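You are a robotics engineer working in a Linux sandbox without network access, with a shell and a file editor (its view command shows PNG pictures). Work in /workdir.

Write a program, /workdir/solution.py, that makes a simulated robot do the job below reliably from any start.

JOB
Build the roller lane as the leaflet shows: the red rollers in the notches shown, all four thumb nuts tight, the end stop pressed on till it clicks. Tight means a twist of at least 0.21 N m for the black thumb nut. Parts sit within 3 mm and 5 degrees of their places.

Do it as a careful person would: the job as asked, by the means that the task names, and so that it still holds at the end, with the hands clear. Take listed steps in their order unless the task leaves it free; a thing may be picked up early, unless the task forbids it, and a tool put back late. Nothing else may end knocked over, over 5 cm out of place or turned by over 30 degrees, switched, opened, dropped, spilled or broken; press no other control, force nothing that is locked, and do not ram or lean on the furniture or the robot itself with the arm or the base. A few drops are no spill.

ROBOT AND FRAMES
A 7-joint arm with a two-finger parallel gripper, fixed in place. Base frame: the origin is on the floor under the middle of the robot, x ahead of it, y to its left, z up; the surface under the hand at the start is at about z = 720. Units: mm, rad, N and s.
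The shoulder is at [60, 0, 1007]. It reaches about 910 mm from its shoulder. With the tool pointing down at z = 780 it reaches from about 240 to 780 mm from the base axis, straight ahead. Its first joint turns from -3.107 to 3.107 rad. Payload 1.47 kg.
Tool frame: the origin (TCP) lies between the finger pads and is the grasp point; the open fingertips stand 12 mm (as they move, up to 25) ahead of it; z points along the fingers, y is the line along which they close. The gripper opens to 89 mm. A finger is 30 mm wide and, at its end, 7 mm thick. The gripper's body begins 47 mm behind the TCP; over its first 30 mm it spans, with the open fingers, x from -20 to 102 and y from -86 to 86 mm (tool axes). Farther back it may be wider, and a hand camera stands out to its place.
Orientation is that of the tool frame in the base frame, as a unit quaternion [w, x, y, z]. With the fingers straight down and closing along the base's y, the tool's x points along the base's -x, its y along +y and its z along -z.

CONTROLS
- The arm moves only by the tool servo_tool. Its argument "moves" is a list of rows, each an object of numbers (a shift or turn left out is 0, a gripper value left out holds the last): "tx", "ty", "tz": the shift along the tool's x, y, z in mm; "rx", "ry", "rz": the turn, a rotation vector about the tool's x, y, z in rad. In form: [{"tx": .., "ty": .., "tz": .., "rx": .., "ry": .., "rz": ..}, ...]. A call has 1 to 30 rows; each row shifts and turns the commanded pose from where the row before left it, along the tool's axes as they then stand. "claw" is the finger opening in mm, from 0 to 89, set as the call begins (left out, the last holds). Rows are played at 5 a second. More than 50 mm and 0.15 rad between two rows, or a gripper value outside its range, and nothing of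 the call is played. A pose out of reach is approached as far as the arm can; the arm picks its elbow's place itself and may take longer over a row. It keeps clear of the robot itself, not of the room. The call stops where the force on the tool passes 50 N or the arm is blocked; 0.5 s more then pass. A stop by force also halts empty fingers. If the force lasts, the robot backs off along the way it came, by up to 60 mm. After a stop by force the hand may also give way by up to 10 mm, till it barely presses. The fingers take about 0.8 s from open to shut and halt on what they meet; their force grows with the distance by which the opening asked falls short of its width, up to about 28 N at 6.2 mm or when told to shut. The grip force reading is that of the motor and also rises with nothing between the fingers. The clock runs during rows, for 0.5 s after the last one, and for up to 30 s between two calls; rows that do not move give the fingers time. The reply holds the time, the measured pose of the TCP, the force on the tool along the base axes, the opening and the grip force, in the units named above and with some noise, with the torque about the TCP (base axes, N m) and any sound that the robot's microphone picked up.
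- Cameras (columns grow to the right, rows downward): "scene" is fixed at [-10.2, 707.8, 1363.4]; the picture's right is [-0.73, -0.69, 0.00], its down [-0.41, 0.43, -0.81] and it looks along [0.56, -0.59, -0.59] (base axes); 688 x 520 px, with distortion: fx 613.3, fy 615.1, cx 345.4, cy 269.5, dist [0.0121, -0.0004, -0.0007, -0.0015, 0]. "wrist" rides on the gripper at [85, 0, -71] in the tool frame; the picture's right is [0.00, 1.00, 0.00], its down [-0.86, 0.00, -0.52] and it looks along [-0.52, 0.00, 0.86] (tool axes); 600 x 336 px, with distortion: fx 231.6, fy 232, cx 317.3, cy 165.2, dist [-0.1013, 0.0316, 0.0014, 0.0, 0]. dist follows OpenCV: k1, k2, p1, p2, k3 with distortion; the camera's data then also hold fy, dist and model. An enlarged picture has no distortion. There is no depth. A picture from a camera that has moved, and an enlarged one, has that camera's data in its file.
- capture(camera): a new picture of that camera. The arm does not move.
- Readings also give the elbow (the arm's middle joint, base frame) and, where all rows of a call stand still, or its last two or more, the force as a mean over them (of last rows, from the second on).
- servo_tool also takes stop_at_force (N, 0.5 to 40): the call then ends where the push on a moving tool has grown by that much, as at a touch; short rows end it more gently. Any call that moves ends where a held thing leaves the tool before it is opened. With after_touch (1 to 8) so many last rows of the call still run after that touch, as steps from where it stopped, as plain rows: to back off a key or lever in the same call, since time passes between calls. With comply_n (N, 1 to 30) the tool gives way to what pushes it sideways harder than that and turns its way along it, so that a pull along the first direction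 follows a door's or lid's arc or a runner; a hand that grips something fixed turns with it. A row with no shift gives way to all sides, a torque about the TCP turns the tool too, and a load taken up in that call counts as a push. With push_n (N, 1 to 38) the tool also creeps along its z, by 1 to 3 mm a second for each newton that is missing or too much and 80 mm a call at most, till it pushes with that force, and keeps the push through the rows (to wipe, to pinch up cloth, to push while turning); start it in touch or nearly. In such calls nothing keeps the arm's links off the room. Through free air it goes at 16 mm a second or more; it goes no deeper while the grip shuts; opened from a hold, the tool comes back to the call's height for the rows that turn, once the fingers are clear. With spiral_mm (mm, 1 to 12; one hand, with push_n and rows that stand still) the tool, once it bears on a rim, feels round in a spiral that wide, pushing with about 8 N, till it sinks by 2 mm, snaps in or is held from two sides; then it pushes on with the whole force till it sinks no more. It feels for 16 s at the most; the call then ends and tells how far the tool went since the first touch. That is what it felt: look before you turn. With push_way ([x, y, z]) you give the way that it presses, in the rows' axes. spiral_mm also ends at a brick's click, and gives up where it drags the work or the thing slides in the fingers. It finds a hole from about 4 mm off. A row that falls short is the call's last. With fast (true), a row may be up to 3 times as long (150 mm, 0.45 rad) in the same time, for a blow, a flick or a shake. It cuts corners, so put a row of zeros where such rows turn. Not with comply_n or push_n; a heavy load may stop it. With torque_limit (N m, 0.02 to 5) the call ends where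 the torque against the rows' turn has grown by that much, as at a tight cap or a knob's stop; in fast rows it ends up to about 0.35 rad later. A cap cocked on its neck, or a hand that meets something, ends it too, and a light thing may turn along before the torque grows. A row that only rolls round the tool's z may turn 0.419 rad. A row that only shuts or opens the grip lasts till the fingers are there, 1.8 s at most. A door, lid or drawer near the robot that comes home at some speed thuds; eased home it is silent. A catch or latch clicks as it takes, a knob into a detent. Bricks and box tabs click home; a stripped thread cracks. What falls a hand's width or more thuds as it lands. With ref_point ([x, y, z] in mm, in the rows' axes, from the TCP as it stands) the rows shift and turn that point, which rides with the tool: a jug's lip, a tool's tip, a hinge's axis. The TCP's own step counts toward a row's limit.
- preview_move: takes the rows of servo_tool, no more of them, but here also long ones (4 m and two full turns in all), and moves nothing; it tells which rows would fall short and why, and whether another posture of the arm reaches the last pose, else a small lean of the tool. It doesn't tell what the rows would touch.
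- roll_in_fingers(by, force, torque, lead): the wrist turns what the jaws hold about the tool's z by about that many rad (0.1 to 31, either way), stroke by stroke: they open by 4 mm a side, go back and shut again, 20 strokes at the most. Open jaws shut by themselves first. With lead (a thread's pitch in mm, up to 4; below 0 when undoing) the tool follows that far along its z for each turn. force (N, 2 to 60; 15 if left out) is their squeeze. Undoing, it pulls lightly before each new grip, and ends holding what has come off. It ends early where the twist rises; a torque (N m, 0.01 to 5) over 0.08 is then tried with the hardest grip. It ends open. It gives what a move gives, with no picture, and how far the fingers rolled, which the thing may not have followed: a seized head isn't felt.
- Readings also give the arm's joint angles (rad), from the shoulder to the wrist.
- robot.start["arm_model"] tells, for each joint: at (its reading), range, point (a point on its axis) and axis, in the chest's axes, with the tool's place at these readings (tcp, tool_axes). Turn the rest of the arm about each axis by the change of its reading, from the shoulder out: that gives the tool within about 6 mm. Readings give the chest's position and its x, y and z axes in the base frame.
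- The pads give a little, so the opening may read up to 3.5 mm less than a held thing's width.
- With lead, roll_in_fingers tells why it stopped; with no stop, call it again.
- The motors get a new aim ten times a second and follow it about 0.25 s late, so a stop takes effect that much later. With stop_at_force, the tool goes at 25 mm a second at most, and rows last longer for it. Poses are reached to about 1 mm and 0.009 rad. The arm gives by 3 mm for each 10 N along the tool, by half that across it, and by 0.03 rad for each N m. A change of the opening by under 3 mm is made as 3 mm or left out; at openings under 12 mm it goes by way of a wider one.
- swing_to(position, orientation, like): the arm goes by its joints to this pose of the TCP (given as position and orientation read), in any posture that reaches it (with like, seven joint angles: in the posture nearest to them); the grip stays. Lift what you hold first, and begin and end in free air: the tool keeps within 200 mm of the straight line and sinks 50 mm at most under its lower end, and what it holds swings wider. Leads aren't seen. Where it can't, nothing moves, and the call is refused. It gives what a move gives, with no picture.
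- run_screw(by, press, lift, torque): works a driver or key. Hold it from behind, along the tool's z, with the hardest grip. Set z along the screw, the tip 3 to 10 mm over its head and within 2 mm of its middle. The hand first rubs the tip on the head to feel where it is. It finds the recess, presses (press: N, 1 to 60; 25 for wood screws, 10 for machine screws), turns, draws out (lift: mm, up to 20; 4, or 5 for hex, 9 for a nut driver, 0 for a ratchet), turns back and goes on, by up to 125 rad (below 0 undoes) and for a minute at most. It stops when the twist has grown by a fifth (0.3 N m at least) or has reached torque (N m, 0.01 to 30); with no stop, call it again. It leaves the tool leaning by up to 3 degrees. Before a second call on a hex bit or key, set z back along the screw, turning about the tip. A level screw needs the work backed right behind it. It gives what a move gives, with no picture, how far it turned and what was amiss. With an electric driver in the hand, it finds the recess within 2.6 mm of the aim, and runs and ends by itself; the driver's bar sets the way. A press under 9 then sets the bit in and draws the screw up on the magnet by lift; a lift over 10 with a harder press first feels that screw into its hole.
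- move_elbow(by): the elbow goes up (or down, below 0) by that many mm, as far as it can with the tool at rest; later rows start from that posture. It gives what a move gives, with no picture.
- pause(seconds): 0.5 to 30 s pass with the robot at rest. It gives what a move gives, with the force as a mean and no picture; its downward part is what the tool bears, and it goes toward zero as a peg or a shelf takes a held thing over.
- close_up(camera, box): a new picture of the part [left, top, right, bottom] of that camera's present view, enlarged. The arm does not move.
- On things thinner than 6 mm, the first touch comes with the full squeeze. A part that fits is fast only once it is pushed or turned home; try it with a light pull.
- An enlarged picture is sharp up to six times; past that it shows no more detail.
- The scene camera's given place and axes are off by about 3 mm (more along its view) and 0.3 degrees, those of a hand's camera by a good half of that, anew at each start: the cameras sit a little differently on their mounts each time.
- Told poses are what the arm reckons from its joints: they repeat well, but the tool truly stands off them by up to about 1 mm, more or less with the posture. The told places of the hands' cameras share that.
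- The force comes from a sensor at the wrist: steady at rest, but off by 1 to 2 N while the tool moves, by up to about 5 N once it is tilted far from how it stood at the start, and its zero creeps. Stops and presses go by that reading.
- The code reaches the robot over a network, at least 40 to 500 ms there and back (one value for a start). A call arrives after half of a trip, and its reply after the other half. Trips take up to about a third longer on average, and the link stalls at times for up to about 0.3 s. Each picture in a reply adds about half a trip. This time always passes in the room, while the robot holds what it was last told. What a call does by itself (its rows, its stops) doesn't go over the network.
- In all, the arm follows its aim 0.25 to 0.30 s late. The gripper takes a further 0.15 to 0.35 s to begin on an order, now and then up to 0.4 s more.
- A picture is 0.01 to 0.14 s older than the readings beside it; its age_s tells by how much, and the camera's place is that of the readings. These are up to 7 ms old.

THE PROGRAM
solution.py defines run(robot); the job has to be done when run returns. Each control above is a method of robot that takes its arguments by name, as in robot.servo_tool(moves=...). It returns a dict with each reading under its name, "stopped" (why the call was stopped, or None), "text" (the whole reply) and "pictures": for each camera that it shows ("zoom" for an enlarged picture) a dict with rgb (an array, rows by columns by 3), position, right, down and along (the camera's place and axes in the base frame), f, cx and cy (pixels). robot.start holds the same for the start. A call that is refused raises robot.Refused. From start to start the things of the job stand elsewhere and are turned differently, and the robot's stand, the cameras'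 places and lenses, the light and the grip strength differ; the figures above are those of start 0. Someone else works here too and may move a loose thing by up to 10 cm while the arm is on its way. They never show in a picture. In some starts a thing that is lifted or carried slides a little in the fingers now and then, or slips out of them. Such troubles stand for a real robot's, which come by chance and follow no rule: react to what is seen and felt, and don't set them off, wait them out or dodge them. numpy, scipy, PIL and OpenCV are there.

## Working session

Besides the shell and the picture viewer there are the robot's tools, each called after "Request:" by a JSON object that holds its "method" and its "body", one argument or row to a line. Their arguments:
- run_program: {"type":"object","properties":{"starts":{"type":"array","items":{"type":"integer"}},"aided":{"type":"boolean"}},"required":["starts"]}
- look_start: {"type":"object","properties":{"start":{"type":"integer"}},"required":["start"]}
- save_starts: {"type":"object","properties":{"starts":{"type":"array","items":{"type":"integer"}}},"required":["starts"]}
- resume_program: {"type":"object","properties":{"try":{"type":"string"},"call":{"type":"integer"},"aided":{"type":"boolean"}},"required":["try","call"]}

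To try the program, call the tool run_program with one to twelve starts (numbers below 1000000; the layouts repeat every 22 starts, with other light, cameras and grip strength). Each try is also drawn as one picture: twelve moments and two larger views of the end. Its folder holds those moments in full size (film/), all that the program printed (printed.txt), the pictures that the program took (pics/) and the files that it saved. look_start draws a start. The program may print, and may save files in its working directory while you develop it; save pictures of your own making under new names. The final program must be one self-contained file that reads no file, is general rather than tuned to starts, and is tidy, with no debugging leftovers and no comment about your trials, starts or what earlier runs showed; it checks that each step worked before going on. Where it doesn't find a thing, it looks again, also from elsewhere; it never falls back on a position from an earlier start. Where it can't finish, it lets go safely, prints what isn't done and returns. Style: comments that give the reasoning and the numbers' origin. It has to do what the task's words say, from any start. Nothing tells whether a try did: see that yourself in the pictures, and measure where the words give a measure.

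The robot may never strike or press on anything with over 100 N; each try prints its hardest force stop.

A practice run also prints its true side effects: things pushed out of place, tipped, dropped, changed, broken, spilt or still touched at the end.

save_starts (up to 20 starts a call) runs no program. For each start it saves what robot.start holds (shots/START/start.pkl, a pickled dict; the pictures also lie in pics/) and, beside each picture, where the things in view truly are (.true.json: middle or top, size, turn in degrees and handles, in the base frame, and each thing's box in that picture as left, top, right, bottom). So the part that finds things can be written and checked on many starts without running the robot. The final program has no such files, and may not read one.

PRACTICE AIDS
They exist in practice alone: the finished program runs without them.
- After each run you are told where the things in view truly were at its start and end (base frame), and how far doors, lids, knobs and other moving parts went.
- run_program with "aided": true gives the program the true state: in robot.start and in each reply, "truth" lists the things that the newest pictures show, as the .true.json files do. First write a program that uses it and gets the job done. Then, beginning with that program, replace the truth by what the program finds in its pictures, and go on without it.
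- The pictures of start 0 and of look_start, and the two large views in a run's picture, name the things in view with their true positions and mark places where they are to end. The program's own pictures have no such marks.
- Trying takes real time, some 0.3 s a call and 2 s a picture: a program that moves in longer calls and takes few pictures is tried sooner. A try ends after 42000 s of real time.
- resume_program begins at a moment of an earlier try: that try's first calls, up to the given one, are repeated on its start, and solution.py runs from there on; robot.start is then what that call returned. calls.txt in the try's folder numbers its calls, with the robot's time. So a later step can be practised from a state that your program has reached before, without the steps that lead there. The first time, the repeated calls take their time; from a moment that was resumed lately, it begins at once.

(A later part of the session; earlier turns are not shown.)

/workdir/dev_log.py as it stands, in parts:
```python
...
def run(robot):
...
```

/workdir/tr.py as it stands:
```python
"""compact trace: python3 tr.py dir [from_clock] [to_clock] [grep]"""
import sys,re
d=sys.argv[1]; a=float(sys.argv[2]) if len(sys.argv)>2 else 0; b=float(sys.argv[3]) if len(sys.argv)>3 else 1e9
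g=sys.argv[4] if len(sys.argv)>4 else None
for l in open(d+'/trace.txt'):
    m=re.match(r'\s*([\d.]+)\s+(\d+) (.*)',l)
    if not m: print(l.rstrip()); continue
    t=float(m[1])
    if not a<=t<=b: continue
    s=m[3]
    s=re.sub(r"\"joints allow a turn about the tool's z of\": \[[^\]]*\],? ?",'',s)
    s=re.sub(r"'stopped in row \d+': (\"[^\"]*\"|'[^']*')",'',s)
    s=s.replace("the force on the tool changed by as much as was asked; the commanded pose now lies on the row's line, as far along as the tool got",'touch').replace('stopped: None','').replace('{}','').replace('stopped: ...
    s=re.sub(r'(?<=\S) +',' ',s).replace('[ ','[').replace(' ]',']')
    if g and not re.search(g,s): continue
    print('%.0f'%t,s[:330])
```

```bash
cd /workdir; python3 - <<'E'
import subprocess,re
for s in (0,7):
    out=subprocess.run(['python3','tr.py','runs/020_start%d'%s,'0','99999'],capture_output=True,text=True).stdout.split('\n')
    on=False;n=0
    for l in out:
        if 'install guide' in l: on=True
        if 'install nut' in l: on=False
        if on and re.search('install|held|feel|pause|SETBACK|settle|->|check_lane|fit inspect|seen_on',l):
            l=re.sub(r"open .*| op [\d.]+|\{'mean force.*|\{'seconds': 0.5\}",'',l)
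            if n<46: print(s,l[:150])
            n+=1
E
```

```text
0 683 install guide [0. -71. 36.] call 410
0 691   fit inspect guide views [137, 138] q 1.00 [1. 1.] moved [0.45 0.5 -0.54] [-10.1 -2.7 -2.4]
0 695   . feel{ 5.0} pos [376.9, 20.6, 760.4] F [-0.4, -0.1, 0.6] M [0.0, -0.06, 0.01] 
0 703   held [-0. 0. 25.54] x [1. 0. -0.] z [-0. 0. -1.] 
0 707   held [-0. -0.44 22.76] x [1. 0. 0.] z [0. -0. -1.] 
0 707  fit check_lane lane views [141] q 0.85 [0.85] moved [0.97 0.37 -0.] [0. 0. -1.1]
0 725  settle calls 20 miss [-0.21 -0.13 -0.05] [0.4 -1.9 -0.4]
0 725   . pause  pos [645.4, 20.5, 826.9] F [-0.2, 0.1, -0.5] M [-0.01, -0.03, 0.01] 
0 726   . feel{ 4.0} pos [645.5, 20.9, 817.5] F [-0.4, 0.3, -0.5] M [-0.06, -0.06, 0.0] 
0 728   . pause  pos [645.6, 20.9, 817.7] F [-0.4, 0.0, -0.5] M [-0.02, -0.05, 0.01] 
0 730   . feel{ 4.0} pos [645.9, 20.9, 794.4] F [-0.7, -0.2, 1.0] M [0.05, -0.03, 0.02] row 10: touch 
0 732   . feel{ 7.0} pos [645.9, 20.8, 794.4] F [-0.9, -0.4, 1.4] M [0.25, -0.03, 0.09] row 4: touch 
0 734   -> False
0 751   held [-0. -0.26 20.31] x [1. 0. 0.01] z [0.01 -0. -1.] 
0 751  fit check_lane lane views [157] q 0.84 [0.84] moved [0.56 0.31 0.] [0. 0. -0.8]
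0 751  !! SETBACK the hand has no room to set it down
0 756   . feel{ 4.0} pos [409.4, 19.6, 760.1] F [-1.4, 0.2, 2.2] M [-0.54, -0.08, -0.13] row 14: touch 
0 803 install guide [0. -71. 36.] call 493
0 814  fit seen_on_seat guide views [168, 169] q 0.67 [0.72 0.62] moved [-0.77 0.37 -1.13] [2.9 -16.9 -4.4]
0 821   fit inspect guide views [170, 171] q 1.00 [1. 1.] moved [0.07 -0.05 -0.25] [-5.9 -5.1 0.5]
0 829   . feel{ 5.0} pos [408.3, 19.3, 760.8] F [-0.3, -0.2, 1.0] M [0.01, -0.04, 0.0] 
0 837   held [-0.25 0. 25.68] x [1. -0. 0.01] z [0.01 -0. -1.] 
0 840   held [-0.24 -0.42 22.8] x [1. 0. -0.01] z [-0.01 -0. -1.] 
0 840  fit check_lane lane views [174] q 0.86 [0.86] moved [0.84 0.35 -0.] [0. 0. -1.2]
0 849  settle calls 8 miss [0.01 0.08 -0.29] [0.6 -0.5 1.5]
0 849   . pause  pos [645.6, 21.2, 826.7] F [-0.4, 0.0, -0.5] M [-0.01, -0.07, -0.01] 
0 850   . feel{ 4.0} pos [645.9, 21.1, 818.0] F [-0.3, 0.1, -0.4] M [-0.03, -0.05, 0.01] 
0 852   . pause  pos [645.8, 21.1, 817.6] F [-0.4, 0.1, -0.4] M [-0.02, -0.06, 0.0] 
0 853   . feel{ 4.0} pos [645.7, 20.9, 794.6] F [-0.3, 0.0, 0.6] M [0.1, -0.04, -0.05] row 10: touch 
0 856   . feel{ 7.0} pos [645.6, 20.5, 794.6] F [-0.3, -0.3, 0.7] M [0.08, -0.02, -0.04] row 4: touch 
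0 858   -> False
0 875   held [-0.23 -0.68 23.86] x [1. 0. -0.] z [-0. -0. -1.] 
0 875  fit check_lane lane views [184] q 0.87 [0.87] moved [1.36 0.4 -0.] [0. 0. -0.9]
0 905  settle calls 18 miss [0.18 0.09 -0.14] [-0.1 -2.3 -1.6]
0 905   . pause  pos [645.9, 20.8, 827.7] F [0.3, -0.3, -0.4] M [0.03, 0.05, 0.0] 
0 906   . feel{ 4.0} pos [645.4, 20.5, 818.3] F [-0.2, 0.3, -0.1] M [-0.04, -0.03, 0.0] 
0 908   . pause  pos [645.5, 20.5, 818.6] F [-0.1, 0.2, -0.1] M [-0.03, -0.02, 0.0] 
0 909   . feel{ 4.0} pos [646.1, 20.5, 794.7] F [-0.6, 0.0, 0.8] M [0.02, -0.02, 0.02] row 10: touch 
0 912   . feel{ 7.0} pos [646.1, 20.5, 794.7] F [-0.4, 0.4, 1.0] M [-0.21, -0.01, -0.02] row 3: touch 
0 914   -> False
0 934   held [-0.22 -0.72 24.43] x [1. 0. 0.] z [0. -0. -1.] 
0 934  fit check_lane lane views [203] q 0.87 [0.87] moved [0.7 0.37 0.] [0. 0. -1.3]
0 942  settle calls 8 miss [-0.23 -0.02 -0.01] [1.3 1.9 1.5]
0 942   . pause  pos [645.6, 20.6, 828.5] F [0.1, 0.0, -0.4] M [0.0, 0.01, 0.0] 
0 944   . feel{ 4.0} pos [646.0, 20.6, 819.2] F [-0.4, -0.1, 0.1] M [-0.06, -0.01, -0.04] 
0 946   . pause  pos [646.0, 20.5, 819.5] F [-0.4, -0.2, -0.1] M [0.01, -0.03, -0.02] 
7 565 install guide [0. -71. 36.] call 350
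7 572   fit inspect guide views [112, 113] q 1.00 [1. 1.] moved [-0.15 0.23 0.46] [-9.9 2.4 0.1]
7 580   . feel{ 5.0} pos [327.3, -79.3, 759.2] F [0.1, 0.6, -0.1] M [-0.11, 0.0, 0.02] 
7 588   held [0.22 0. 25.33] x [-1. -0. -0.] z [0. 0. -1.] 
7 592   held [0.22 -0.23 23.75] x [-1. -0. -0.01] z [0.01 -0. -1.] 
7 592  fit check_lane lane views [116] q 0.88 [0.88] moved [0.26 -0.23 -0.] [-0. 0. -1.]
7 602  settle calls 12 miss [-0.3 -0.06 0.16] [-0.3 3.1 0.4]
7 602   . pause  pos [594.5, -79.4, 826.9] F [0.2, 0.5, -1.0] M [-0.08, 0.0, 0.0] 
7 603   . feel{ 4.0} pos [594.4, -79.5, 817.7] F [-0.4, 0.6, -1.0] M [-0.09, -0.08, 0.01] 
7 605   . pause  pos [594.6, -79.5, 817.9] F [-0.4, 0.9, -1.1] M [-0.13, -0.07, 0.0] 
7 606   . feel{ 4.0} pos [594.9, -80.0, 793.3] F [-0.3, 0.5, 0.4] M [-0.07, 0.01, 0.0] row 10: touch 
7 609   . feel{ 7.0} pos [594.9, -79.8, 793.3] F [0.3, 0.3, -0.4] M [0.08, 0.02, -0.01] row 3: touch 
7 610   -> False
7 627   held [0.23 -0.36 22.22] x [-1. -0. -0.01] z [0.01 -0. -1.] 
7 627  fit check_lane lane views [128] q 0.88 [0.88] moved [0.33 -0.12 -0.] [-0. 0. -0.7]
7 634  settle calls 8 miss [-0.07 0.27 0.38] [4.6 0.5 2.]
7 634   . pause  pos [594.5, -79.3, 825.4] F [-0.3, 0.6, -1.1] M [-0.11, -0.06, 0.0] 
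7 635   . feel{ 4.0} pos [594.6, -79.5, 815.6] F [0.2, 0.2, -1.3] M [-0.06, 0.02, 0.0] 
7 638   . pause  pos [594.8, -79.6, 815.9] F [0.1, 0.4, -1.0] M [-0.08, 0.01, 0.0] 
7 639   . feel{ 4.0} pos [595.3, -79.7, 793.3] F [-0.7, -0.1, 0.5] M [0.08, -0.06, 0.03] row 10: touch 
7 641   . feel{ 7.0} pos [594.8, -79.6, 793.1] F [-0.6, 0.3, 0.5] M [-0.13, -0.04, 0.0] row 4: touch 
7 643   -> False
7 659   held [0.23 -0.33 22.36] x [-1. -0. -0.01] z [0.01 -0. -1.] 
7 659  fit check_lane lane views [138] q 0.90 [0.9] moved [0.44 -0.24 -0.] [-0. 0. -0.7]
7 662  settle calls 2 miss [0.16 0.02 -0.36] [-4.2 0.4 1.8]
7 662   . pause  pos [595.0, -79.4, 825.1] F [-0.4, 0.3, -0.8] M [-0.06, -0.07, 0.0] 
7 663   . feel{ 4.0} pos [595.2, -79.5, 816.2] F [-0.1, 0.7, -1.0] M [-0.12, -0.03, 0.0] 
7 665   . pause  pos [595.3, -79.5, 816.6] F [-0.4, 0.6, -0.9] M [-0.1, -0.07, 0.0] 
7 666   . feel{ 4.0} pos [594.8, -80.2, 793.4] F [-0.1, 0.3, 0.5] M [0.2, -0.05, -0.01] row 10: touch 
7 668   . feel{ 7.0} pos [595.2, -79.9, 793.3] F [-0.1, 0.1, -0.6] M [0.05, -0.07, -0.02] row 4: touch 
7 670   -> False
7 686   held [0.23 -0.3 22.51] x [-1. 0. -0.] z [0. -0. -1.] 
7 686  fit check_lane lane views [145] q 0.89 [0.89] moved [0.46 -0.21 -0.] [-0. 0. -1.3]
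7 695  settle calls 10 miss [-0.13 -0.23 0.09] [0.5 0.4 0.8]
7 695   . pause  pos [594.5, -79.9, 825.6] F [0.1, 0.6, -1.2] M [-0.11, 0.0, -0.01] 
7 696   . feel{ 4.0} pos [594.2, -80.1, 815.9] F [0.1, 0.5, -0.6] M [-0.11, -0.03, -0.03] 
7 698   . pause  pos [594.3, -80.0, 816.2] F [0.1, 0.7, -0.6] M [-0.12, 0.0, -0.02] 
7 699   . feel{ 4.0} pos [594.9, -80.4, 793.2] F [-0.3, 0.3, 0.2] M [-0.34, -0.08, 0.01] row 10: touch 
7 702   . feel{ 7.0} pos [594.3, -80.0, 793.2] F [-0.7, 0.7, 0.8] M [-0.13, -0.04, -0.04] row 4: touch 
7 703   -> False
7 706  !! SETBACK it does not go in
7 710   . feel{ 4.0} pos [357.7, -79.5, 759.1] F [-0.7, 0.5, 1.5] M [-0.6, -0.04, -0.12] row 14: touch 
7 757 install guide [0. -71. 36.] call 488
7 768  fit seen_on_seat guide views [161, 162] q 0.42 [0.53 0.31] moved [0.99 0.22 -1.1] [1.3 15.2 -1.6]
7 774   fit inspect guide views [163, 164] q 1.00 [1. 1.] moved [-0.61 0.53 0.13] [-5.2 -1.1 1.1]
7 778   . feel{ 5.0} pos [357.2, -79.6, 759.0] F [0.0, 0.9, 0.0] M [-0.14, -0.01, -0.01] 
```

```bash
cd /workdir && cat > hs.py <<'E'
import sys,re,numpy as np,glob
np.set_printoptions(precision=1,suppress=True,linewidth=200)
run=sys.argv[1]
for d in sorted(glob.glob('runs/%s_start*'%run),key=lambda s:int(s.split('start')[1])):
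    first=False; R={}
    for l in open(d+'/trace.txt'):
        if re.search(r' pick ',l) and 'fit' not in l: first=True
        m=re.search(r'^\s*([\d.]+).*fit measure_hold (\w+) .* q ([\d.]+) .*moved \[(.*?)\] \[(.*?)\]',l)
        if m and first:
            first=False
            R.setdefault(m[2].replace('red','white'),[]).append([float(m[1]),float(m[3])]+[float(x) for x in (m[4]+' '+m[5]).split()])
    print(d[-7:],end=' ')
    for k in ('rail','guide'):
        print(k[0],' '.join('%.1f/%.1f/%.0f'%(r[2],r[4],r[6]) for r in R.get(k,[])),end=' | ')
    for k in ('white','nut','stop'):
        a=np.array(R.get(k,[]))
        if len(a):
            odd=[r for r in a if np.linalg.norm(r[2:5])>1.8 or np.abs(r[5:]).max()>45]
            print(k[0],len(a),*['[t%.0f q%.2f %s]'%(r[0],r[1],' '.join('%.1f'%x for x in r[2:5])+' '+' '.join('%.0f'%x for x in r[5:])) for r in odd],end=' | ')
    print()
E
python3 hs.py 020
```

```text
_start0 r 0.6/0.8/-2 -0.4/0.1/2 | g -0.0/2.8/2 -0.0/2.9/-17 -0.0/1.1/2 0.0/1.6/-8 0.0/0.7/2 | w 10 | n 4 | s 1 | 
_start1 r 0.4/0.4/-3 -0.1/0.8/5 | g 0.0/-0.4/9 -0.0/0.2/3 | w 10 | n 4 | s 1 | 
_start2 r -0.5/0.3/-3 -0.4/0.2/-3 | g 0.0/-0.7/-2 -0.0/-0.1/3 | w 10 | n 4 | 
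_start3 r 0.8/0.7/-0 | g  | 
_start4 r -0.1/0.2/-4 -0.4/0.2/-3 | g -0.0/-0.1/-6 -0.0/-0.7/-5 | w 10 | n 4 | s 1 [t2116 q1.00 0.0 0.4 -1.8 -16 -1 -3] | 
_start5 r -0.4/0.3/1 0.0/-0.1/1 | g  | w 7 | 
_start6 r 0.3/0.3/-2 0.3/0.7/1 | g -0.0/2.3/-8 -0.0/2.2/-12 0.0/0.7/-6 0.0/-0.5/-2 | w 10 | n 4 | s 1 | 
_start7 r -0.5/1.4/7 0.1/0.5/1 | g 0.0/1.6/-7 0.0/2.1/2 -0.0/2.2/-2 -0.0/2.8/4 -0.0/2.0/-5 -0.0/0.9/1 | w 10 | n 4 | s 1 | 
_start8 r 0.7/0.4/2 0.4/0.3/2 | g 0.0/2.3/11 0.0/1.9/-3 0.0/0.1/-3 | w 10 | n 2 | 
_start9 r -0.2/0.5/3 -0.3/0.3/1 | g 0.0/3.0/11 0.0/2.7/6 -0.0/2.6/13 -0.0/2.5/17 -0.0/3.4/18 0.0/0.3/0 | w 10 | 
start10 r 0.5/-1.7/0 -0.0/0.5/2 | g -0.0/3.6/-0 -0.0/3.3/0 -0.0/0.4/16 0.0/0.1/4 | w 10 | n 4 | 
start11 r 0.3/0.6/5 0.2/0.5/4 | g -0.0/-0.1/5 0.0/0.3/6 | w 10 | n 4 | s 1 | 
```

```bash
cd /workdir && for s in 1 5 8; do echo == $s; python3 tr.py runs/020_start$s 0 99999 | grep -B5 -A1 -E "slipped" | cut -c1-260; done; python3 tr.py runs/020_start3 60 150 | cut -c1-260 | head -24
```

```text
== 1
74   fit inspect rail views [17, 18] q 1.00 [1. 1.] moved [-0.87 0.74 -0.6] [3. 3.2 0.2]
74  pick rail [0.18 115.26 8.68] tilt 0.01 q 1.00 call 40
77   fit pick rail views [17, 18, 19] q 0.99 [1. 0.95 0.99] moved [-0.07 -0.11 0.38] [0.2 -1.4 -0.7]
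78   . feel{ 5.0} pos [408.1, -80.4, 762.9] F [0.3, 0.0, 0.1] M [0.0, 0.04, -0.01] op 25.9 
84   . servo_tool pos [408.4, -80.1, 807.9] F [0.1, -0.1, 0.1] M [0.01, 0.02, -0.01] op 0.0 row 7: the held thing left the tool; the commanded pose is now the measured one {'mean force': [-0.06, 0.05, 0.15], }
86   !! SETBACK it slipped out of the fingers
86 recover call 47
--
602   fit inspect white views [109, 110] q 0.88 [0.86 0.91] moved [-1.14 -0.44 1.97] [-0.1 -1.4 -4.5]
602  pick white [-340.26 216.51 7.16] tilt 0.00 q 0.88 call 331
608   fit pick white views [109, 110, 111] q 0.86 [0.81 0.84 0.92] moved [-0.17 0. -0.14] [-0. 4.1 -0.2]
609   . feel{ 5.0} pos [307.0, -420.2, 760.1] F [0.0, 0.1, 0.2] M [-0.02, 0.01, 0.01] op 40.0 
615   . servo_tool pos [306.6, -420.4, 804.9] F [0.0, 0.2, 0.3] M [-0.03, 0.0, -0.01] op 0.0 row 7: the held thing left the tool; the commanded pose is now the measured one {'mean force': [-0.1, 0.3, 0.25], }
617   !! SETBACK it slipped out of the fingers
617 recover call 338
== 5
80  pick rail [0.18 115.12 8.19] tilt 0.00 q 1.00 call 42
83   fit pick rail views [18, 19, 20] q 1.00 [1. 1. 0.99] moved [-0.02 -0.08 0.32] [-0.3 -0.8 -0.6]
85   . feel{ 5.0} pos [509.1, -130.9, 760.6] F [0.1, 0.1, -0.1] M [-0.01, 0.02, 0.0] op 25.5 
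94   held [-0.25 0. 21.65] x [-1. 0. -0.] z [0. -0. -1.] open 16.0 lean [-0. 0. 0.] joints [0.13 0.27 -0.41 2.24 0.17 0.66 1.16] model roll 1.29
94  . servo_tool pos [691.0, -131.0, 851.2] F [-0.4, 0.1, -0.3] M [0.0, -0.04, 0.0] op 0.0 row 9: the held thing left the tool; the commanded pose is now the measured one 
96  !! SETBACK it slipped out of the fingers
96 recover call 50
== 8
1120  pick nut [-333.96 -38.59 3.21] tilt 0.00 q 0.92 call 612
1124   fit pick nut views [196, 197, 198] q 0.93 [0.94 0.9 0.95] moved [0.04 0.04 -0.07] [0. -0. 0.]
1124   . feel{ 5.0} pos [562.2, -314.3, 754.8] F [0.4, 0.6, -0.5] M [-0.09, 0.06, 0.0] op 43.6 
1132   held [0.23 0. 20.07] x [0.93 -0.36 -0.] z [-0. -0. -1.] open 27.2 lean [0. 0. 0.] joints [-0.2 0.66 -0.43 1.68 0.34 0.88 -0.4] model roll -0.19
1132  . servo_tool pos [490.7, -230.1, 841.6] F [0.7, 0.2, -0.3] M [-0.03, 0.12, 0.0] op 0.0 row 6: the held thing left the tool; the commanded pose is now the measured one 
1134  !! SETBACK it slipped out of the fingers
1134 recover call 620
70   fit inspect rail views [17, 18] q 1.00 [1. 1.] moved [-0.2 0.24 -0.52] [0.3 -2.1 1.7]
70  pick rail [0.11 114.94 8.27] tilt 0.00 q 1.00 call 40
77   fit pick rail views [17, 18, 19] q 0.97 [1. 1. 0.96] moved [-0.04 0.14 0.28] [0.2 1.8 -0.6]
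78   . feel{ 5.0} pos [408.8, 68.9, 760.6] F [0.2, -0.2, -0.1] M [0.05, 0.04, 0.0] op 26.0 
86   held [0.2 0. 20.66] x [1. 0. -0.] z [-0. 0. -1.] open 16.0 lean [-0. 0. 0.] joints [1.45 -0.21 -1.3 2.64 -0.36 0.59 -1.1] model roll -1.37
89  measure_hold call 48
89   fit measure_hold rail views [20] q 0.96 [0.96] moved [0.75 0.38 0.74] [-1.2 -0.2 0.5]
89   held [0.94 -0.38 19.92] x [1. -0. -0.] z [-0. -0. -1.] open 16.0 lean [-0. -0. 0.] joints [2.43 -0.58 -2.18 1.89 -0.58 0.97 -1.05] model roll -1.44
89  fit check_lane lane views [21] q 1.00 [1.] moved [-0.05 0.71 0.] [0. 0. -1.4]
89  straighten call 50
94 recover call 53
95  set_down call 54
95   straighten call 54
98 recover call 57
99  set_down call 58
99   straighten call 58
102 recover call 61
104  set_down call 62
104   straighten call 62
106 recover call 65
108  set_down call 66
108   straighten call 66
111 recover call 69
112  set_down call 70
```

```bash
cd /workdir && cat show.py | head -60; python3 tr.py runs/020_start8 850 99999 | grep -vE "measure_lane|roll_in|pause|settle|straighten|recover|survey call" | cut -c1-200 | sed -n '1,400p' | awk '/install nut/{n++} n>=2' | head -90
```

```text
"""python3 show.py dir out cols scale idx... : views with their last fit"""
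from off import *
def unpack(f):
    kind,p,q,built=f[:4]
    if kind=='lane':
        L=Lane(p); L.built=[Part(k,w) for k,w in built]; return L
    return Part(kind,p)
if __name__=='__main__':
    d,out,cols,scale=sys.argv[1],sys.argv[2],int(sys.argv[3]),float(sys.argv[4])
    V,cam=load(d,use_error=True)
    ims=[]
    for a in sys.argv[5:]:
        plain=a.endswith('p'); i=int(a.rstrip('p')); v=V[i]
        fits=v.entry['fits']
        items=[] if plain else [unpack(f) for f in {f[0]:f for f in fits}.values()]
        im=draw(v,items,scale)
        cv2.putText(im,'%d %s'%(i,v.entry['tag'][:40]),(3,12),0,0.4,(0,255,0),1)
        ims.append(im)
    mont(ims,cols,'v/'+out+'.png')
1111 install nut [-205. 71. 52.25] call 608
1111  inspect nut [-332.89 -38.88 4.16] tilt 0.01 q 0.87 call 608
1120   fit inspect nut views [196, 197] q 0.92 [0.94 0.9] moved [-0.28 -1.09 -0.96] [4.4 -0.6 0.]
1120   fit inspect nut views [196, 197] q 0.92 [0.94 0.9] moved [-0.01 0.01 -0.] [-0. 0. 0.]
1120  pick nut [-333.96 -38.59 3.21] tilt 0.00 q 0.92 call 612
1124   fit pick nut views [196, 197, 198] q 0.93 [0.94 0.9 0.95] moved [0.04 0.04 -0.07] [0. -0. 0.]
1124   . feel{ 5.0} pos [562.2, -314.3, 754.8] F [0.4, 0.6, -0.5] M [-0.09, 0.06, 0.0] op 43.6 
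1132   held [0.23 0. 20.07] x [0.93 -0.36 -0.] z [-0. -0. -1.] open 27.2 lean [0. 0. 0.] joints [-0.2 0.66 -0.43 1.68 0.34 0.88 -0.4] model roll -0.19
1132  . servo_tool pos [490.7, -230.1, 841.6] F [0.7, 0.2, -0.3] M [-0.03, 0.12, 0.0] op 0.0 row 6: the held thing left the tool; the commanded pose is now the measured one 
1134  !! SETBACK it slipped out of the fingers
1172   loose stop [393. -54. 26.] 1.00; nut [-266. -35. -1.] 0.85; nut [-330. -126. -2.] 0.78; nut [353. -101. -0.] 0.62
1172 install nut [-205. 71. 52.25] call 646
1172  inspect nut [-266.03 -35.4 -1.4] tilt 0.02 q 0.85 call 646
1182   fit inspect nut views [209, 210] q 0.82 [0.81 0.82] moved [-0.46 -0.46 -0.52] [6.1 27.3 0.]
1182   fit inspect nut views [209, 210] q 0.82 [0.81 0.82] moved [0.02 -0.01 -0.] [0. 0. 0.]
1182  pick nut [-266.5 -34.98 -1.92] tilt 0.00 q 0.82 call 650
1185   fit pick nut views [209, 210, 211] q 0.82 [0.84 0.82 0.79] moved [0.03 0.04 -0.11] [0. 0. 0.]
1186   . feel{ 5.0} pos [558.9, -247.6, 752.5] F [0.4, 0.4, -0.6] M [-0.06, 0.07, -0.01] op 43.6 
1194   held [0.06 -0. 23.5] x [1. -0.07 -0.] z [-0. 0. -1.] open 27.6 lean [0. 0. 0.] joints [-0.54 0.51 0.09 1.87 -0.06 0.77 -0.35] model roll -0.39
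1197  measure_hold call 658
1197   fit measure_hold nut views [212] q 0.80 [0.8] moved [-0.06 0.22 -0.26] [2.5 14.4 0.]
1197   held [-0.01 -0.21 23.76] x [1. -0.07 0.01] z [0.01 0. -1.] open 27.6 lean [0. 0.01 0.] joints [-0.55 0.07 0.1 2.33 -0.01 0.74 -0.37] model roll -0.38
1197  fit check_lane lane views [213] q 0.95 [0.95] moved [0.76 -0.39 0.] [0. -0. -0.5]
1200  lower [452.73 -186.08 813.4] call 662
1200   . feel{ 4.0} pos [453.2, -185.8, 815.9] F [0.2, 0.7, -0.6] M [-0.1, 0.06, -0.02] op 27.6 row 10: touch 
1203   -> True
1206  tighten [-205. 71. 52.25] call 666
1209   . feel{ 5.0} pos [453.3, -186.4, 812.3] F [0.6, 0.2, -0.6] M [-0.04, 0.08, -0.01] op 41.6 
1385  confirm nut [-205. 71. 52.25] call 674
1403   fit seen_on_seat nut views [218, 219] q 0.83 [0.85 0.81] moved [-0.6 -0.4 -4.21] [1.9 -3.1 0.]
1403   !! SETBACK it does not sit in its place
1442   loose stop [393. -54. 26.] 1.00; nut [-331. -127. -3.] 0.77; nut [353. -102. -1.] 0.60; nut [-79. -51. 26.] 0.50
1442 install nut [-205. 71. 52.25] call 712
1451  fit seen_on_seat nut views [230, 231] q 0.84 [0.86 0.82] moved [-0.5 -0.22 -4.52] [4.5 -2.6 -0.]
1451  inspect nut [-78.63 -50.79 26.09] tilt 0.12 q 0.50 call 716
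1456   fit inspect nut views [232, 233] q 0.57 [0.42 0.81] moved [-2.54 2.59 1.04] [2067.4 29.9 -7.6]
1456   !! SETBACK it is not where it was seen
1494   loose stop [393. -53. 27.] 1.00; nut [-331. -127. -3.] 0.79; nut [353. -101. -2.] 0.59; nut [-203. 83. 12.] 0.50
1494 install nut [-205. 71. 52.25] call 746
1494  inspect nut [-202.87 82.52 12.08] tilt 0.17 q 0.50 call 746
1502   fit inspect nut views [244, 245] q 0.50 [0.57 0.42] moved [0.82 -1.99 -1.8] [730.8 111.3 29.5]
1502   !! SETBACK it is not where it was seen
1541   loose stop [393. -54. 26.] 1.00; nut [-331. -127. -3.] 0.79; nut [352. -102. -0.] 0.64; nut [-207. 82. 7.] 0.50
1541 install nut [-205. 71. 52.25] call 776
1541  inspect nut [-206.62 82.29 7.42] tilt 0.48 q 0.50 call 776
1549   fit inspect nut views [256, 257] q 0.52 [0.57 0.46] moved [0.24 -0.45 -0.33] [990.7 194.2 1.2]
1549  pick nut [-207.17 82.03 7.36] tilt 0.53 q 0.52 call 780
1562   fit pick nut views [256, 257, 258] q 0.37 [0.56 0.46 0.08] moved [0.06 0.1 0.1] [-0.2 -2.3 -0.]
1562   !! SETBACK it is no longer where it was
1569 end
```

```bash
cd /workdir && cat crop.py | head -30; python3 crop.py runs/020_start8 n8 6 30 3.4 196 197 209 210 211 212 196p 197p 209p 210p 211p 212p 2>&1 | tail -3; python3 show.py runs/020_start9 g9 2 1.0 $(grep "fit measure_hold guide" runs/020_start9/trace.txt | head -1 | grep -oP 'views \[\K\d+') $(grep "fit measure_hold guide" runs/020_start9/trace.txt | head -1 | grep -oP 'views \[\K\d+')p
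```

```text
"""python3 crop.py dir out cols half scale idx[:kind]... : crops around the fitted thing"""
from show import *
def crop(v, part, centre, half, scale, gamma=0.55, dots=True):
    c=v.project(centre[None])[0][0]; 
    im=(255*(np.clip(v.image,0,255)/255)**gamma).astype(np.uint8)
    M=np.array([[scale,0,scale*(half-c[0])],[0,scale,scale*(half-c[1])]],float)
    out=cv2.warpAffine(im,M,(int(2*half*scale),)*2,flags=cv2.INTER_CUBIC)
    if dots:
        o=part.outline(carry(inverse(part.pose),v.eye)); p=carry(part.pose,o[:,:3])
        for x,y in v.project(p)[0]:
            cv2.circle(out,(int(round(M[0,0]*x+M[0,2])),int(round(M[1,1]*y+M[1,2]))),1,(255,0,255),-1)
    return out
if __name__=='__main__':
    d,out,cols,half,scale=sys.argv[1],sys.argv[2],int(sys.argv[3]),float(sys.argv[4]),float(sys.argv[5])
    V,cam=load(d,use_error=True); ims=[]
    for a in sys.argv[6:]:
        v=V[int(a.rstrip('p'))]; part=unpack(v.entry['fits'][-1]); c=part.middle
        if part.kind=='lane':
            S=carry(part.pose,np.c_[rectangle(0,0,STUD_X,STUD_Y),np.full(4,STUD_TOP)]); c=S[np.argmin(np.linalg.norm(S-v.eye,axis=1))]
        im=crop(v,part,c,half,scale,dots=not a.endswith('p')); cv2.putText(im,a,(3,12),0,0.4,(0,255,0),1); ims.append(im)
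    mont(ims,cols,'v/'+out+'.png')
```

```bash
cd /workdir && python3 crop.py runs/020_start8 n8 6 150 0.7 196 197 209 210 211 212 196p 197p 209p 210p 211p 212p; python3 - <<'E'
import cv2,numpy as np
a=cv2.imread('v/n8.png');b=cv2.imread('v/g9.png')
w=max(a.shape[1],b.shape[1])
cv2.imwrite('v/both.png',np.vstack([cv2.copyMakeBorder(x,0,0,0,w-x.shape[1],0) for x in (a,b)]))
E
```

```text
(no output)
```

View /workdir/v/both.png

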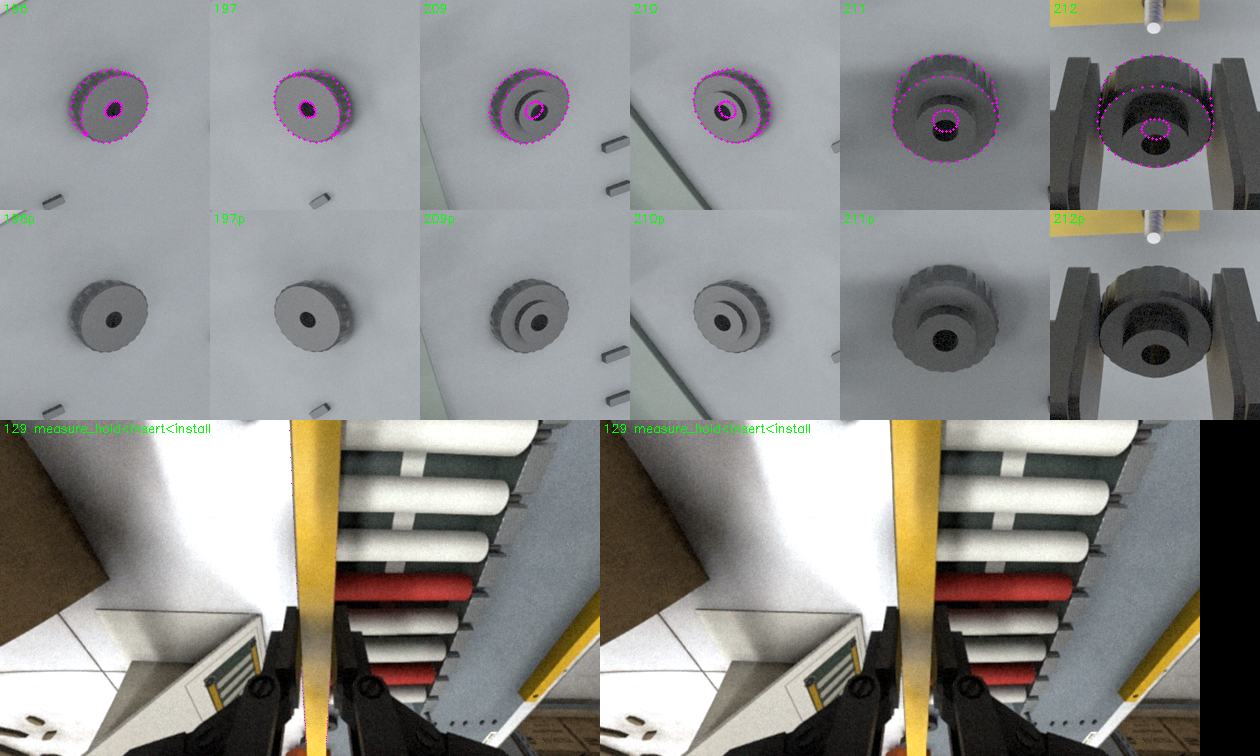

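```bash
cd /workdir && for s in 2 8; do echo == $s; python3 tr.py runs/020_start$s 0 99999 | grep -B6 -E "missed it|longer where" | grep -v "^--" | cut -c1-170 | head -24; done; for s in 2 10; do python3 tr.py runs/020_start$s 0 99999 | grep -m1 -A7 "install stop" | cut -c1-170; done; grep -A3 "^4[6-9] \|^5[0-3] " runs/020_start3/joints.txt | cut -c1-200 | sed -n 1,8p; grep -c straighten runs/020_start*/trace.txt | tr '\n' ' '
```

```text
== 2
60  loose rail [0. 155. 8.] 0.98; rail [0. 114. 8.] 0.97; guide [1. 237. 2.] 0.99; guide [0. 196. 2.] 0.99; red [-340. 60. 7.] 0.85; red [340. 60. 6.] 0.82; stop [399. -9
60 install rail [0. -71. 14.] call 36
60  inspect rail [0.32 114.34 7.92] tilt 0.00 q 0.97 call 36
74   fit inspect rail views [17, 18] q 1.00 [1. 1.] moved [-0.19 0.28 0.16] [-1.5 -2.6 2.7]
74  pick rail [0.13 114.61 8.08] tilt 0.00 q 1.00 call 40
81   fit pick rail views [17, 18, 19] q 0.65 [1. 1. 0.41] moved [0.05 0.08 -0.18] [-0.1 0.8 0.2]
81   !! SETBACK it is no longer where it was
193   fit seen_on_seat rail views [39, 40, 41, 42] q 0.94 [0.93 0. 0. 0.94] moved [0.11 -0.63 -0.39] [1.5 4.8 -0.4]
193 install rail [0. 71. 14.] call 106
193  inspect rail [0.59 155.4 7.7] tilt 0.00 q 0.98 call 106
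201   fit inspect rail views [43, 44] q 1.00 [1. 1.] moved [-0.52 0.21 0.34] [-3.5 -4.4 2.1]
201  pick rail [0.07 155.61 8.03] tilt 0.01 q 1.00 call 110
208   fit pick rail views [43, 44, 45] q 0.69 [1. 1. 0.48] moved [0.03 0.16 0.01] [-0.4 1.9 -0.1]
208   !! SETBACK it is no longer where it was
914  inspect nut [272.83 -37.73 1.6] tilt 0.02 q 0.96 call 512
921   fit inspect nut views [172, 173] q 0.96 [0.97 0.94] moved [-1.15 0.34 0.97] [16.8 -1.5 0.]
921   fit inspect nut views [172, 173] q 0.96 [0.97 0.94] moved [-0.02 0.04 -0.01] [-0. -0. 0.]
921  pick nut [273.24 -36.57 2.55] tilt 0.00 q 0.96 call 516
926   fit pick nut views [172, 173, 174] q 0.95 [0.95 0.95 0.96] moved [-0.02 0.11 -0.15] [0. 0. -0.]
927   . feel{ 5.0} pos [611.2, 294.3, 755.9] F [0.9, 0.1, -0.1] M [-0.04, 0.15, 0.0] op 38.4 
937   !! SETBACK the fingers missed it
== 8
1053  inspect nut [-276.25 -70.69 3.07] tilt 0.01 q 0.98 call 569
1058   fit inspect nut views [183, 184] q 0.91 [0.91 0.91] moved [-0.4 -0.28 -0.52] [10.3 11.1 0.]
1058   fit inspect nut views [183, 184] q 0.91 [0.9 0.92] moved [0.05 -0.01 -0.01] [0. 0. 0.]
1058  pick nut [-276.54 -70.34 2.55] tilt 0.00 q 0.91 call 573
1061   fit pick nut views [183, 184, 185] q 0.93 [0.9 0.92 0.97] moved [0.01 0.01 -0.02] [0. 0. -0.]
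1062   . feel{ 5.0} pos [594.2, -256.9, 754.9] F [0.4, 0.6, -0.6] M [-0.08, 0.06, -0.01] op 44.4 
1072   !! SETBACK the fingers missed it
1541   loose stop [393. -54. 26.] 1.00; nut [-331. -127. -3.] 0.79; nut [352. -102. -0.] 0.64; nut [-207. 82. 7.] 0.50
1541 install nut [-205. 71. 52.25] call 776
1541  inspect nut [-206.62 82.29 7.42] tilt 0.48 q 0.50 call 776
1549   fit inspect nut views [256, 257] q 0.52 [0.57 0.46] moved [0.24 -0.45 -0.33] [990.7 194.2 1.2]
1549  pick nut [-207.17 82.03 7.36] tilt 0.53 q 0.52 call 780
1562   fit pick nut views [256, 257, 258] q 0.37 [0.56 0.46 0.08] moved [0.06 0.1 0.1] [-0.2 -2.3 -0.]
1562   !! SETBACK it is no longer where it was
2125 install stop [205. 0. 33.] call 833
2125  inspect stop [398.76 -99.09 3.31] tilt 1.59 q 0.92 call 833
2132   fit inspect stop views [239, 240] q 0.92 [0.86 1.] moved [1.26 0.74 0.62] [-26.5 14.1 -4.]
2132   right_way_up stop [398.04 -98.65 4.66] tilt 1.57 q 0.92 call 837
2136    [0.13 -0.99 -0.]
2136  lay_out stop [398.04 -98.65 4.66] tilt 1.57 q 0.92 call 839
2136   pick stop [398.04 -98.65 4.66] tilt 1.57 q 0.92 call 839
2136    !! SETBACK the hand has no room to grip it
2132 install stop [205. 0. 33.] call 923
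2132  inspect stop [387.78 -73.99 4.06] tilt 1.56 q 0.97 call 923
2138   fit inspect stop views [275, 276] q 0.89 [1. 0.8] moved [2.39 -0.98 0.02] [0. -16.5 -14.8]
2138   !! SETBACK it is not where it was seen
2138 recover call 927
2140  straighten call 928
2146  measure_lane call 931
2158   fit measure_lane lane views [277, 278, 279, 280] q 0.82 [0.92 0.87 0.76 0.73] moved [0.18 -0.21 -0.] [0. 0. 0.4]
46 83.8 servo_tool [408.8, 69.1, 760.7] [0.0, 0.707, 0.707, -0.001] j [2.1, -0.25, -1.993, 2.637, -0.539, 0.459, -0.983] elbow [149.0, -55.9, 1285.9]
47 86.0 servo_tool [409.4, 69.5, 806.0] [0.0, 0.707, 0.707, -0.001] j [1.45, -0.208, -1.297, 2.637, -0.365, 0.595, -1.105] elbow [104.9, -52.1, 1297.0]
48 89.1 servo_tool [595.9, 68.2, 850.8] [0.002, 0.708, 0.706, 0.001] j [2.429, -0.581, -2.178, 1.89, -0.579, 0.974, -1.054] elbow [228.9, -89.1, 1235.0]
51 91.2 servo_tool [595.5, 68.1, 861.9] [0.002, 0.708, 0.706, 0.001] j [2.414, -0.565, -2.157, 1.883, -0.564, 0.995, -1.063] elbow [225.1, -87.9, 1239.0]
52 93.5 servo_tool [480.0, -0.5, 1049.8] [0.001, 0.708, 0.706, 0.0] j [1.972, 0.414, -2.164, 2.005, 0.344, 1.384, -1.866] elbow [65.3, 100.9, 1286.9]
54 95.0 servo_tool [480.1, -0.6, 1049.9] [0.002, 0.708, 0.706, 0.001] j [1.972, 0.414, -2.166, 2.005, 0.344, 1.384, -1.866] elbow [65.3, 100.9, 1286.9]
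55 96.4 servo_tool [480.1, -0.6, 1049.9] [0.002, 0.708, 0.706, 0.001] j [1.972, 0.414, -2.166, 2.005, 0.344, 1.384, -1.866] elbow [65.3, 100.9, 1286.9]
56 97.8 servo_tool [480.1, -0.6, 1049.9] [0.002, 0.708, 0.706, 0.001] j [1.972, 0.414, -2.166, 2.005, 0.344, 1.384, -1.866] elbow [65.3, 100.9, 1286.9]
runs/020_start0/trace.txt:5 runs/020_start1/trace.txt:3 runs/020_start10/trace.txt:11 runs/020_start11/trace.txt:1 runs/020_start2/trace.txt:10 runs/020_start3/trace.txt:12 runs/020_start4/trace.txt:1 runs/020_start5/trace.txt:8 runs/020_start6/trace.txt:3 runs/020_start7/trace.txt:5 runs/020_start8/trace.txt:8 runs/020_start9/trace.txt:6 
```

```bash
cd /workdir && cat > qs.py <<'E'
import sys,re,numpy as np,glob,collections
np.set_printoptions(precision=2,suppress=True,linewidth=200)
R=collections.defaultdict(list)
for d in glob.glob('runs/%s_start*'%sys.argv[1]):
    for l in open(d+'/trace.txt'):
        m=re.search(r'fit (\w+) (\w+) views .* q ([\d.]+) \[(.*?)\]',l)
        if m: R[m[1],m[2]].append(min(float(x) for x in m[4].split()))
for k in sorted(R): a=np.sort(R[k]); print(k,len(a),a[:4],np.percentile(a,[10,50]))
E
python3 qs.py 020; cat off.py; cat t8.py | head -50
```

```text
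('calibrate', 'arrow') 12 [1. 1. 1. 1.] [1. 1.]
('calibrate', 'lane') 12 [0.94 0.96 0.97 0.97] [0.96 0.99]
('centre_rollers', 'white') 144 [0.63 0.67 0.68 0.69] [0.71 0.79]
('check_lane', 'lane') 249 [0.6  0.6  0.61 0.62] [0.67 0.78]
('inspect', 'guide') 36 [0.98 1.   1.   1.  ] [1. 1.]
('inspect', 'nut') 72 [0.42 0.42 0.46 0.81] [0.87 0.92]
('inspect', 'rail') 27 [0.94 1.   1.   1.  ] [1. 1.]
('inspect', 'red') 22 [0.69 0.7  0.71 0.72] [0.71 0.82]
('inspect', 'stop') 18 [0.76 0.8  0.8  0.83] [0.8 0.9]
('inspect', 'white') 86 [0.5  0.72 0.74 0.75] [0.77 0.85]
('measure_hold', 'guide') 76 [0.87 0.9  0.91 0.91] [0.94 0.98]
('measure_hold', 'nut') 34 [0.8  0.82 0.92 0.93] [0.94 0.98]
('measure_hold', 'rail') 25 [0.9  0.9  0.91 0.93] [0.92 0.98]
('measure_hold', 'red') 22 [0.82 0.83 0.83 0.84] [0.83 0.86]
('measure_hold', 'stop') 6 [0.98 0.98 0.98 1.  ] [0.98 0.99]
('measure_hold', 'white') 88 [0.72 0.75 0.75 0.77] [0.79 0.83]
('measure_lane', 'lane') 376 [0.36 0.42 0.55 0.61] [0.8  0.88]
('pick', 'guide') 36 [0.58 0.65 0.79 0.95] [0.95 0.99]
('pick', 'nut') 38 [0.08 0.76 0.79 0.81] [0.82 0.9 ]
('pick', 'rail') 27 [0.41 0.48 0.57 0.75] [0.68 0.96]
('pick', 'red') 22 [0.69 0.69 0.7  0.7 ] [0.7  0.76]
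('pick', 'stop') 6 [0.8  0.81 0.82 0.93] [0.81 0.88]
('pick', 'white') 86 [0.41 0.52 0.64 0.64] [0.69 0.81]
('prepare', 'mat') 12 [0.27 0.39 0.45 0.46] [0.4  0.51]
('seen_on_seat', 'guide') 34 [0. 0. 0. 0.] [0. 0.]
('seen_on_seat', 'nut') 35 [0.81 0.82 0.88 0.9 ] [0.9  0.94]
('seen_on_seat', 'rail') 22 [0. 0. 0. 0.] [0. 0.]
('seen_on_seat', 'red') 22 [0.72 0.74 0.75 0.75] [0.75 0.79]
('seen_on_seat', 'stop') 6 [0.9  0.91 0.93 0.94] [0.91 0.94]
('seen_on_seat', 'white') 85 [0.68 0.69 0.69 0.69] [0.72 0.78]
"""offline helpers"""
import pickle, numpy as np, cv2, importlib, sys
import prog
from prog import *
from mont import mont
np.set_printoptions(precision=2, suppress=True, linewidth=220)
def load(d, camera=None, use_error=False):
    L = pickle.load(open(d + '/views.pkl', 'rb'))
    out = []
    for e in L:
        pic = dict(e['pic']); pic['rgb'] = cv2.imdecode(pic['rgb'], 1)
        if camera is None:
            camera = Camera(pic); camera.gains = e['gains']
        cam = camera
        if use_error:
            cam = Camera.__new__(Camera); cam.lens = camera.lens; cam.gains = e['gains']; cam.error = e['error']
        v = View(pic, cam, e['tool'], e['opening']); v.entry = e; v.rgb = pic['rgb']; out.append(v)
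    return out, camera
def draw(v, items=(), scale=1, mask=False, base=None):
    im = np.clip(v.image, 0, 255).astype(np.uint8) if base is None else base
    if mask: im = (im * (0.5 + 0.5 * v.free[..., None])).astype(np.uint8)
    if scale != 1: im = cv2.resize(im, None, fx=scale, fy=scale, interpolation=cv2.INTER_CUBIC)
    for part in items:
        where = part.pose; o = part.outline(carry(inverse(where), v.eye))
        p = carry(where, o[:, :3]); p = p[v.shows(p)]
        if len(p) == 0: continue
        for x, y in v.project(p)[0]:
            cv2.circle(im, (int(round((x + .5) * scale - .5)), int(round((y + .5) * scale - .5))), 0 if scale < 2 else 1, (255, 0, 255), -1)
    return im
from off import *
from t3 import truth,C
import time,os
class R: pass
for s in map(int,sys.argv[1:]):
    V,cam=load(f'runs/009_start{s}'); cam.error=C[s][1]
    r=R(); r.start=pickle.load(open(f'shots/{s}/start.pkl','rb')); arm=Arm(r)
    S=[v for v in V[1:7] if v.tool[2,3]>900 and 'dist' in v.entry['pic'] and abs(yaw_and_lean(v.tool)[1][1]+.35)<.1]
    lane=Lane(C[s][0]); c=lane.middle; area=((c[0]-340,c[0]+170),(c[1]-600,c[1]+600))
    mat=fit(S,Part('mat',lane.pose@pose((0,MAT_Y,-PLATE))),(8,8,.1,1e-4,1e-4,.02),(8,5,3,2))
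    t=time.time(); F=find_parts(S,area,KIT,lane); print(s,'%.1fs'%(time.time()-t),'mat',carry(inverse(lane.pose),mat.middle),round(mat.quality,2),[ (k,len([p for p in F if p.kind==k])) for k in KIT])
    F=[p for k in KIT for p in [p for p in F if p.kind==k][:KIT[k]]]
    leaf=read_panel(V[3])[1]
    slots=[('rail',(0,y,14)) for y in (-71,71)]+[('red' if i in (1,4) else 'white',(NOTCHES[i],0,23)) for i in (1,4,0,2,3,5,6,7,8,9)]+[('guide',(0,y,36)) for y in (-71,71)]+[('nut',(x,y,58)) for x,y in rectangle(0,0,205,71)]+[('stop',(205,0,32))]
    for k,p in slots:
        g=pose(p,turn(0,0,np.pi/2*(k in ROLLERS))); room=Room(lane,mat,leaf,F); t=time.time()
        part=[p for p in F if p.kind==k][0]
        if k=='stop' and part.pose[2,2]<-.5: part.pose=part.pose@turned(np.pi,0,0)
        b=plan_grip(arm,room,part,[lane.pose@g])
        if b is None or b[0]>.45 or time.time()-t>1: print('   ',k,carry(inverse(lane.pose),part.middle),'tilt %.2f'%np.arccos(part.pose[2,2]),'%.1fs'%(time.time()-t),b and (round(b[0],2),round(yaw_and_lean(b[1])[0],2),yaw_and_lean(b[1])[1],b[2]))
        F.remove(part); lane.built.append(Part(k,g))
```

```bash
cd /workdir && python3 show.py runs/020_start2 a 2 1.0 19 45 && python3 crop.py runs/020_start2 b 5 150 0.8 174 239 240 && python3 crop.py runs/020_start10 c 5 150 0.8 275 276 && python3 - <<'E'
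import cv2,numpy as np
a=cv2.imread('v/a.png');b=cv2.imread('v/b.png')[:,:720];c=cv2.imread('v/c.png')[:,:480]
b=np.hstack([b,c])
w=max(a.shape[1],b.shape[1])
cv2.imwrite('v/both.png',np.vstack([cv2.copyMakeBorder(x,0,0,0,w-x.shape[1],0) for x in (a,b)]))
E
grep -n "^52[0-4] " runs/020_start2/joints.txt | cut -c1-120; grep -E "^(52[0-5]) " runs/020_start2/calls.txt | cut -c1-250;  sed -n 519,524p runs/020_start2/calls.txt | cut -c1-250
```

```text
345:520 930.4 servo_tool [611.2, 294.3, 755.9] [0.002, 0.964, 0.266, -0.001] j [0.991, 0.927, -0.674, 1.494, 0.653, 0.95
346:521 931.9 servo_tool [611.2, 294.4, 755.8] [0.002, 0.964, 0.266, -0.001] j [0.991, 0.927, -0.674, 1.494, 0.653, 0.95
347:522 932.9 servo_tool [611.2, 294.4, 755.8] [0.002, 0.964, 0.266, -0.001] j [0.991, 0.927, -0.674, 1.494, 0.653, 0.95
348:523 934.4 servo_tool [611.2, 294.4, 755.8] [0.002, 0.964, 0.266, -0.001] j [0.991, 0.927, -0.674, 1.494, 0.653, 0.95
349:524 935.4 servo_tool [611.2, 294.4, 755.8] [0.002, 0.964, 0.266, -0.001] j [0.991, 0.927, -0.674, 1.494, 0.653, 0.95
520 930.4 s servo_tool
521 931.9 s servo_tool
522 932.9 s servo_tool
523 934.4 s servo_tool
524 935.4 s servo_tool
525 937.3 s servo_tool
519 926.8 s servo_tool
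520 930.4 s servo_tool
521 931.9 s servo_tool
522 932.9 s servo_tool
523 934.4 s servo_tool
524 935.4 s servo_tool
```

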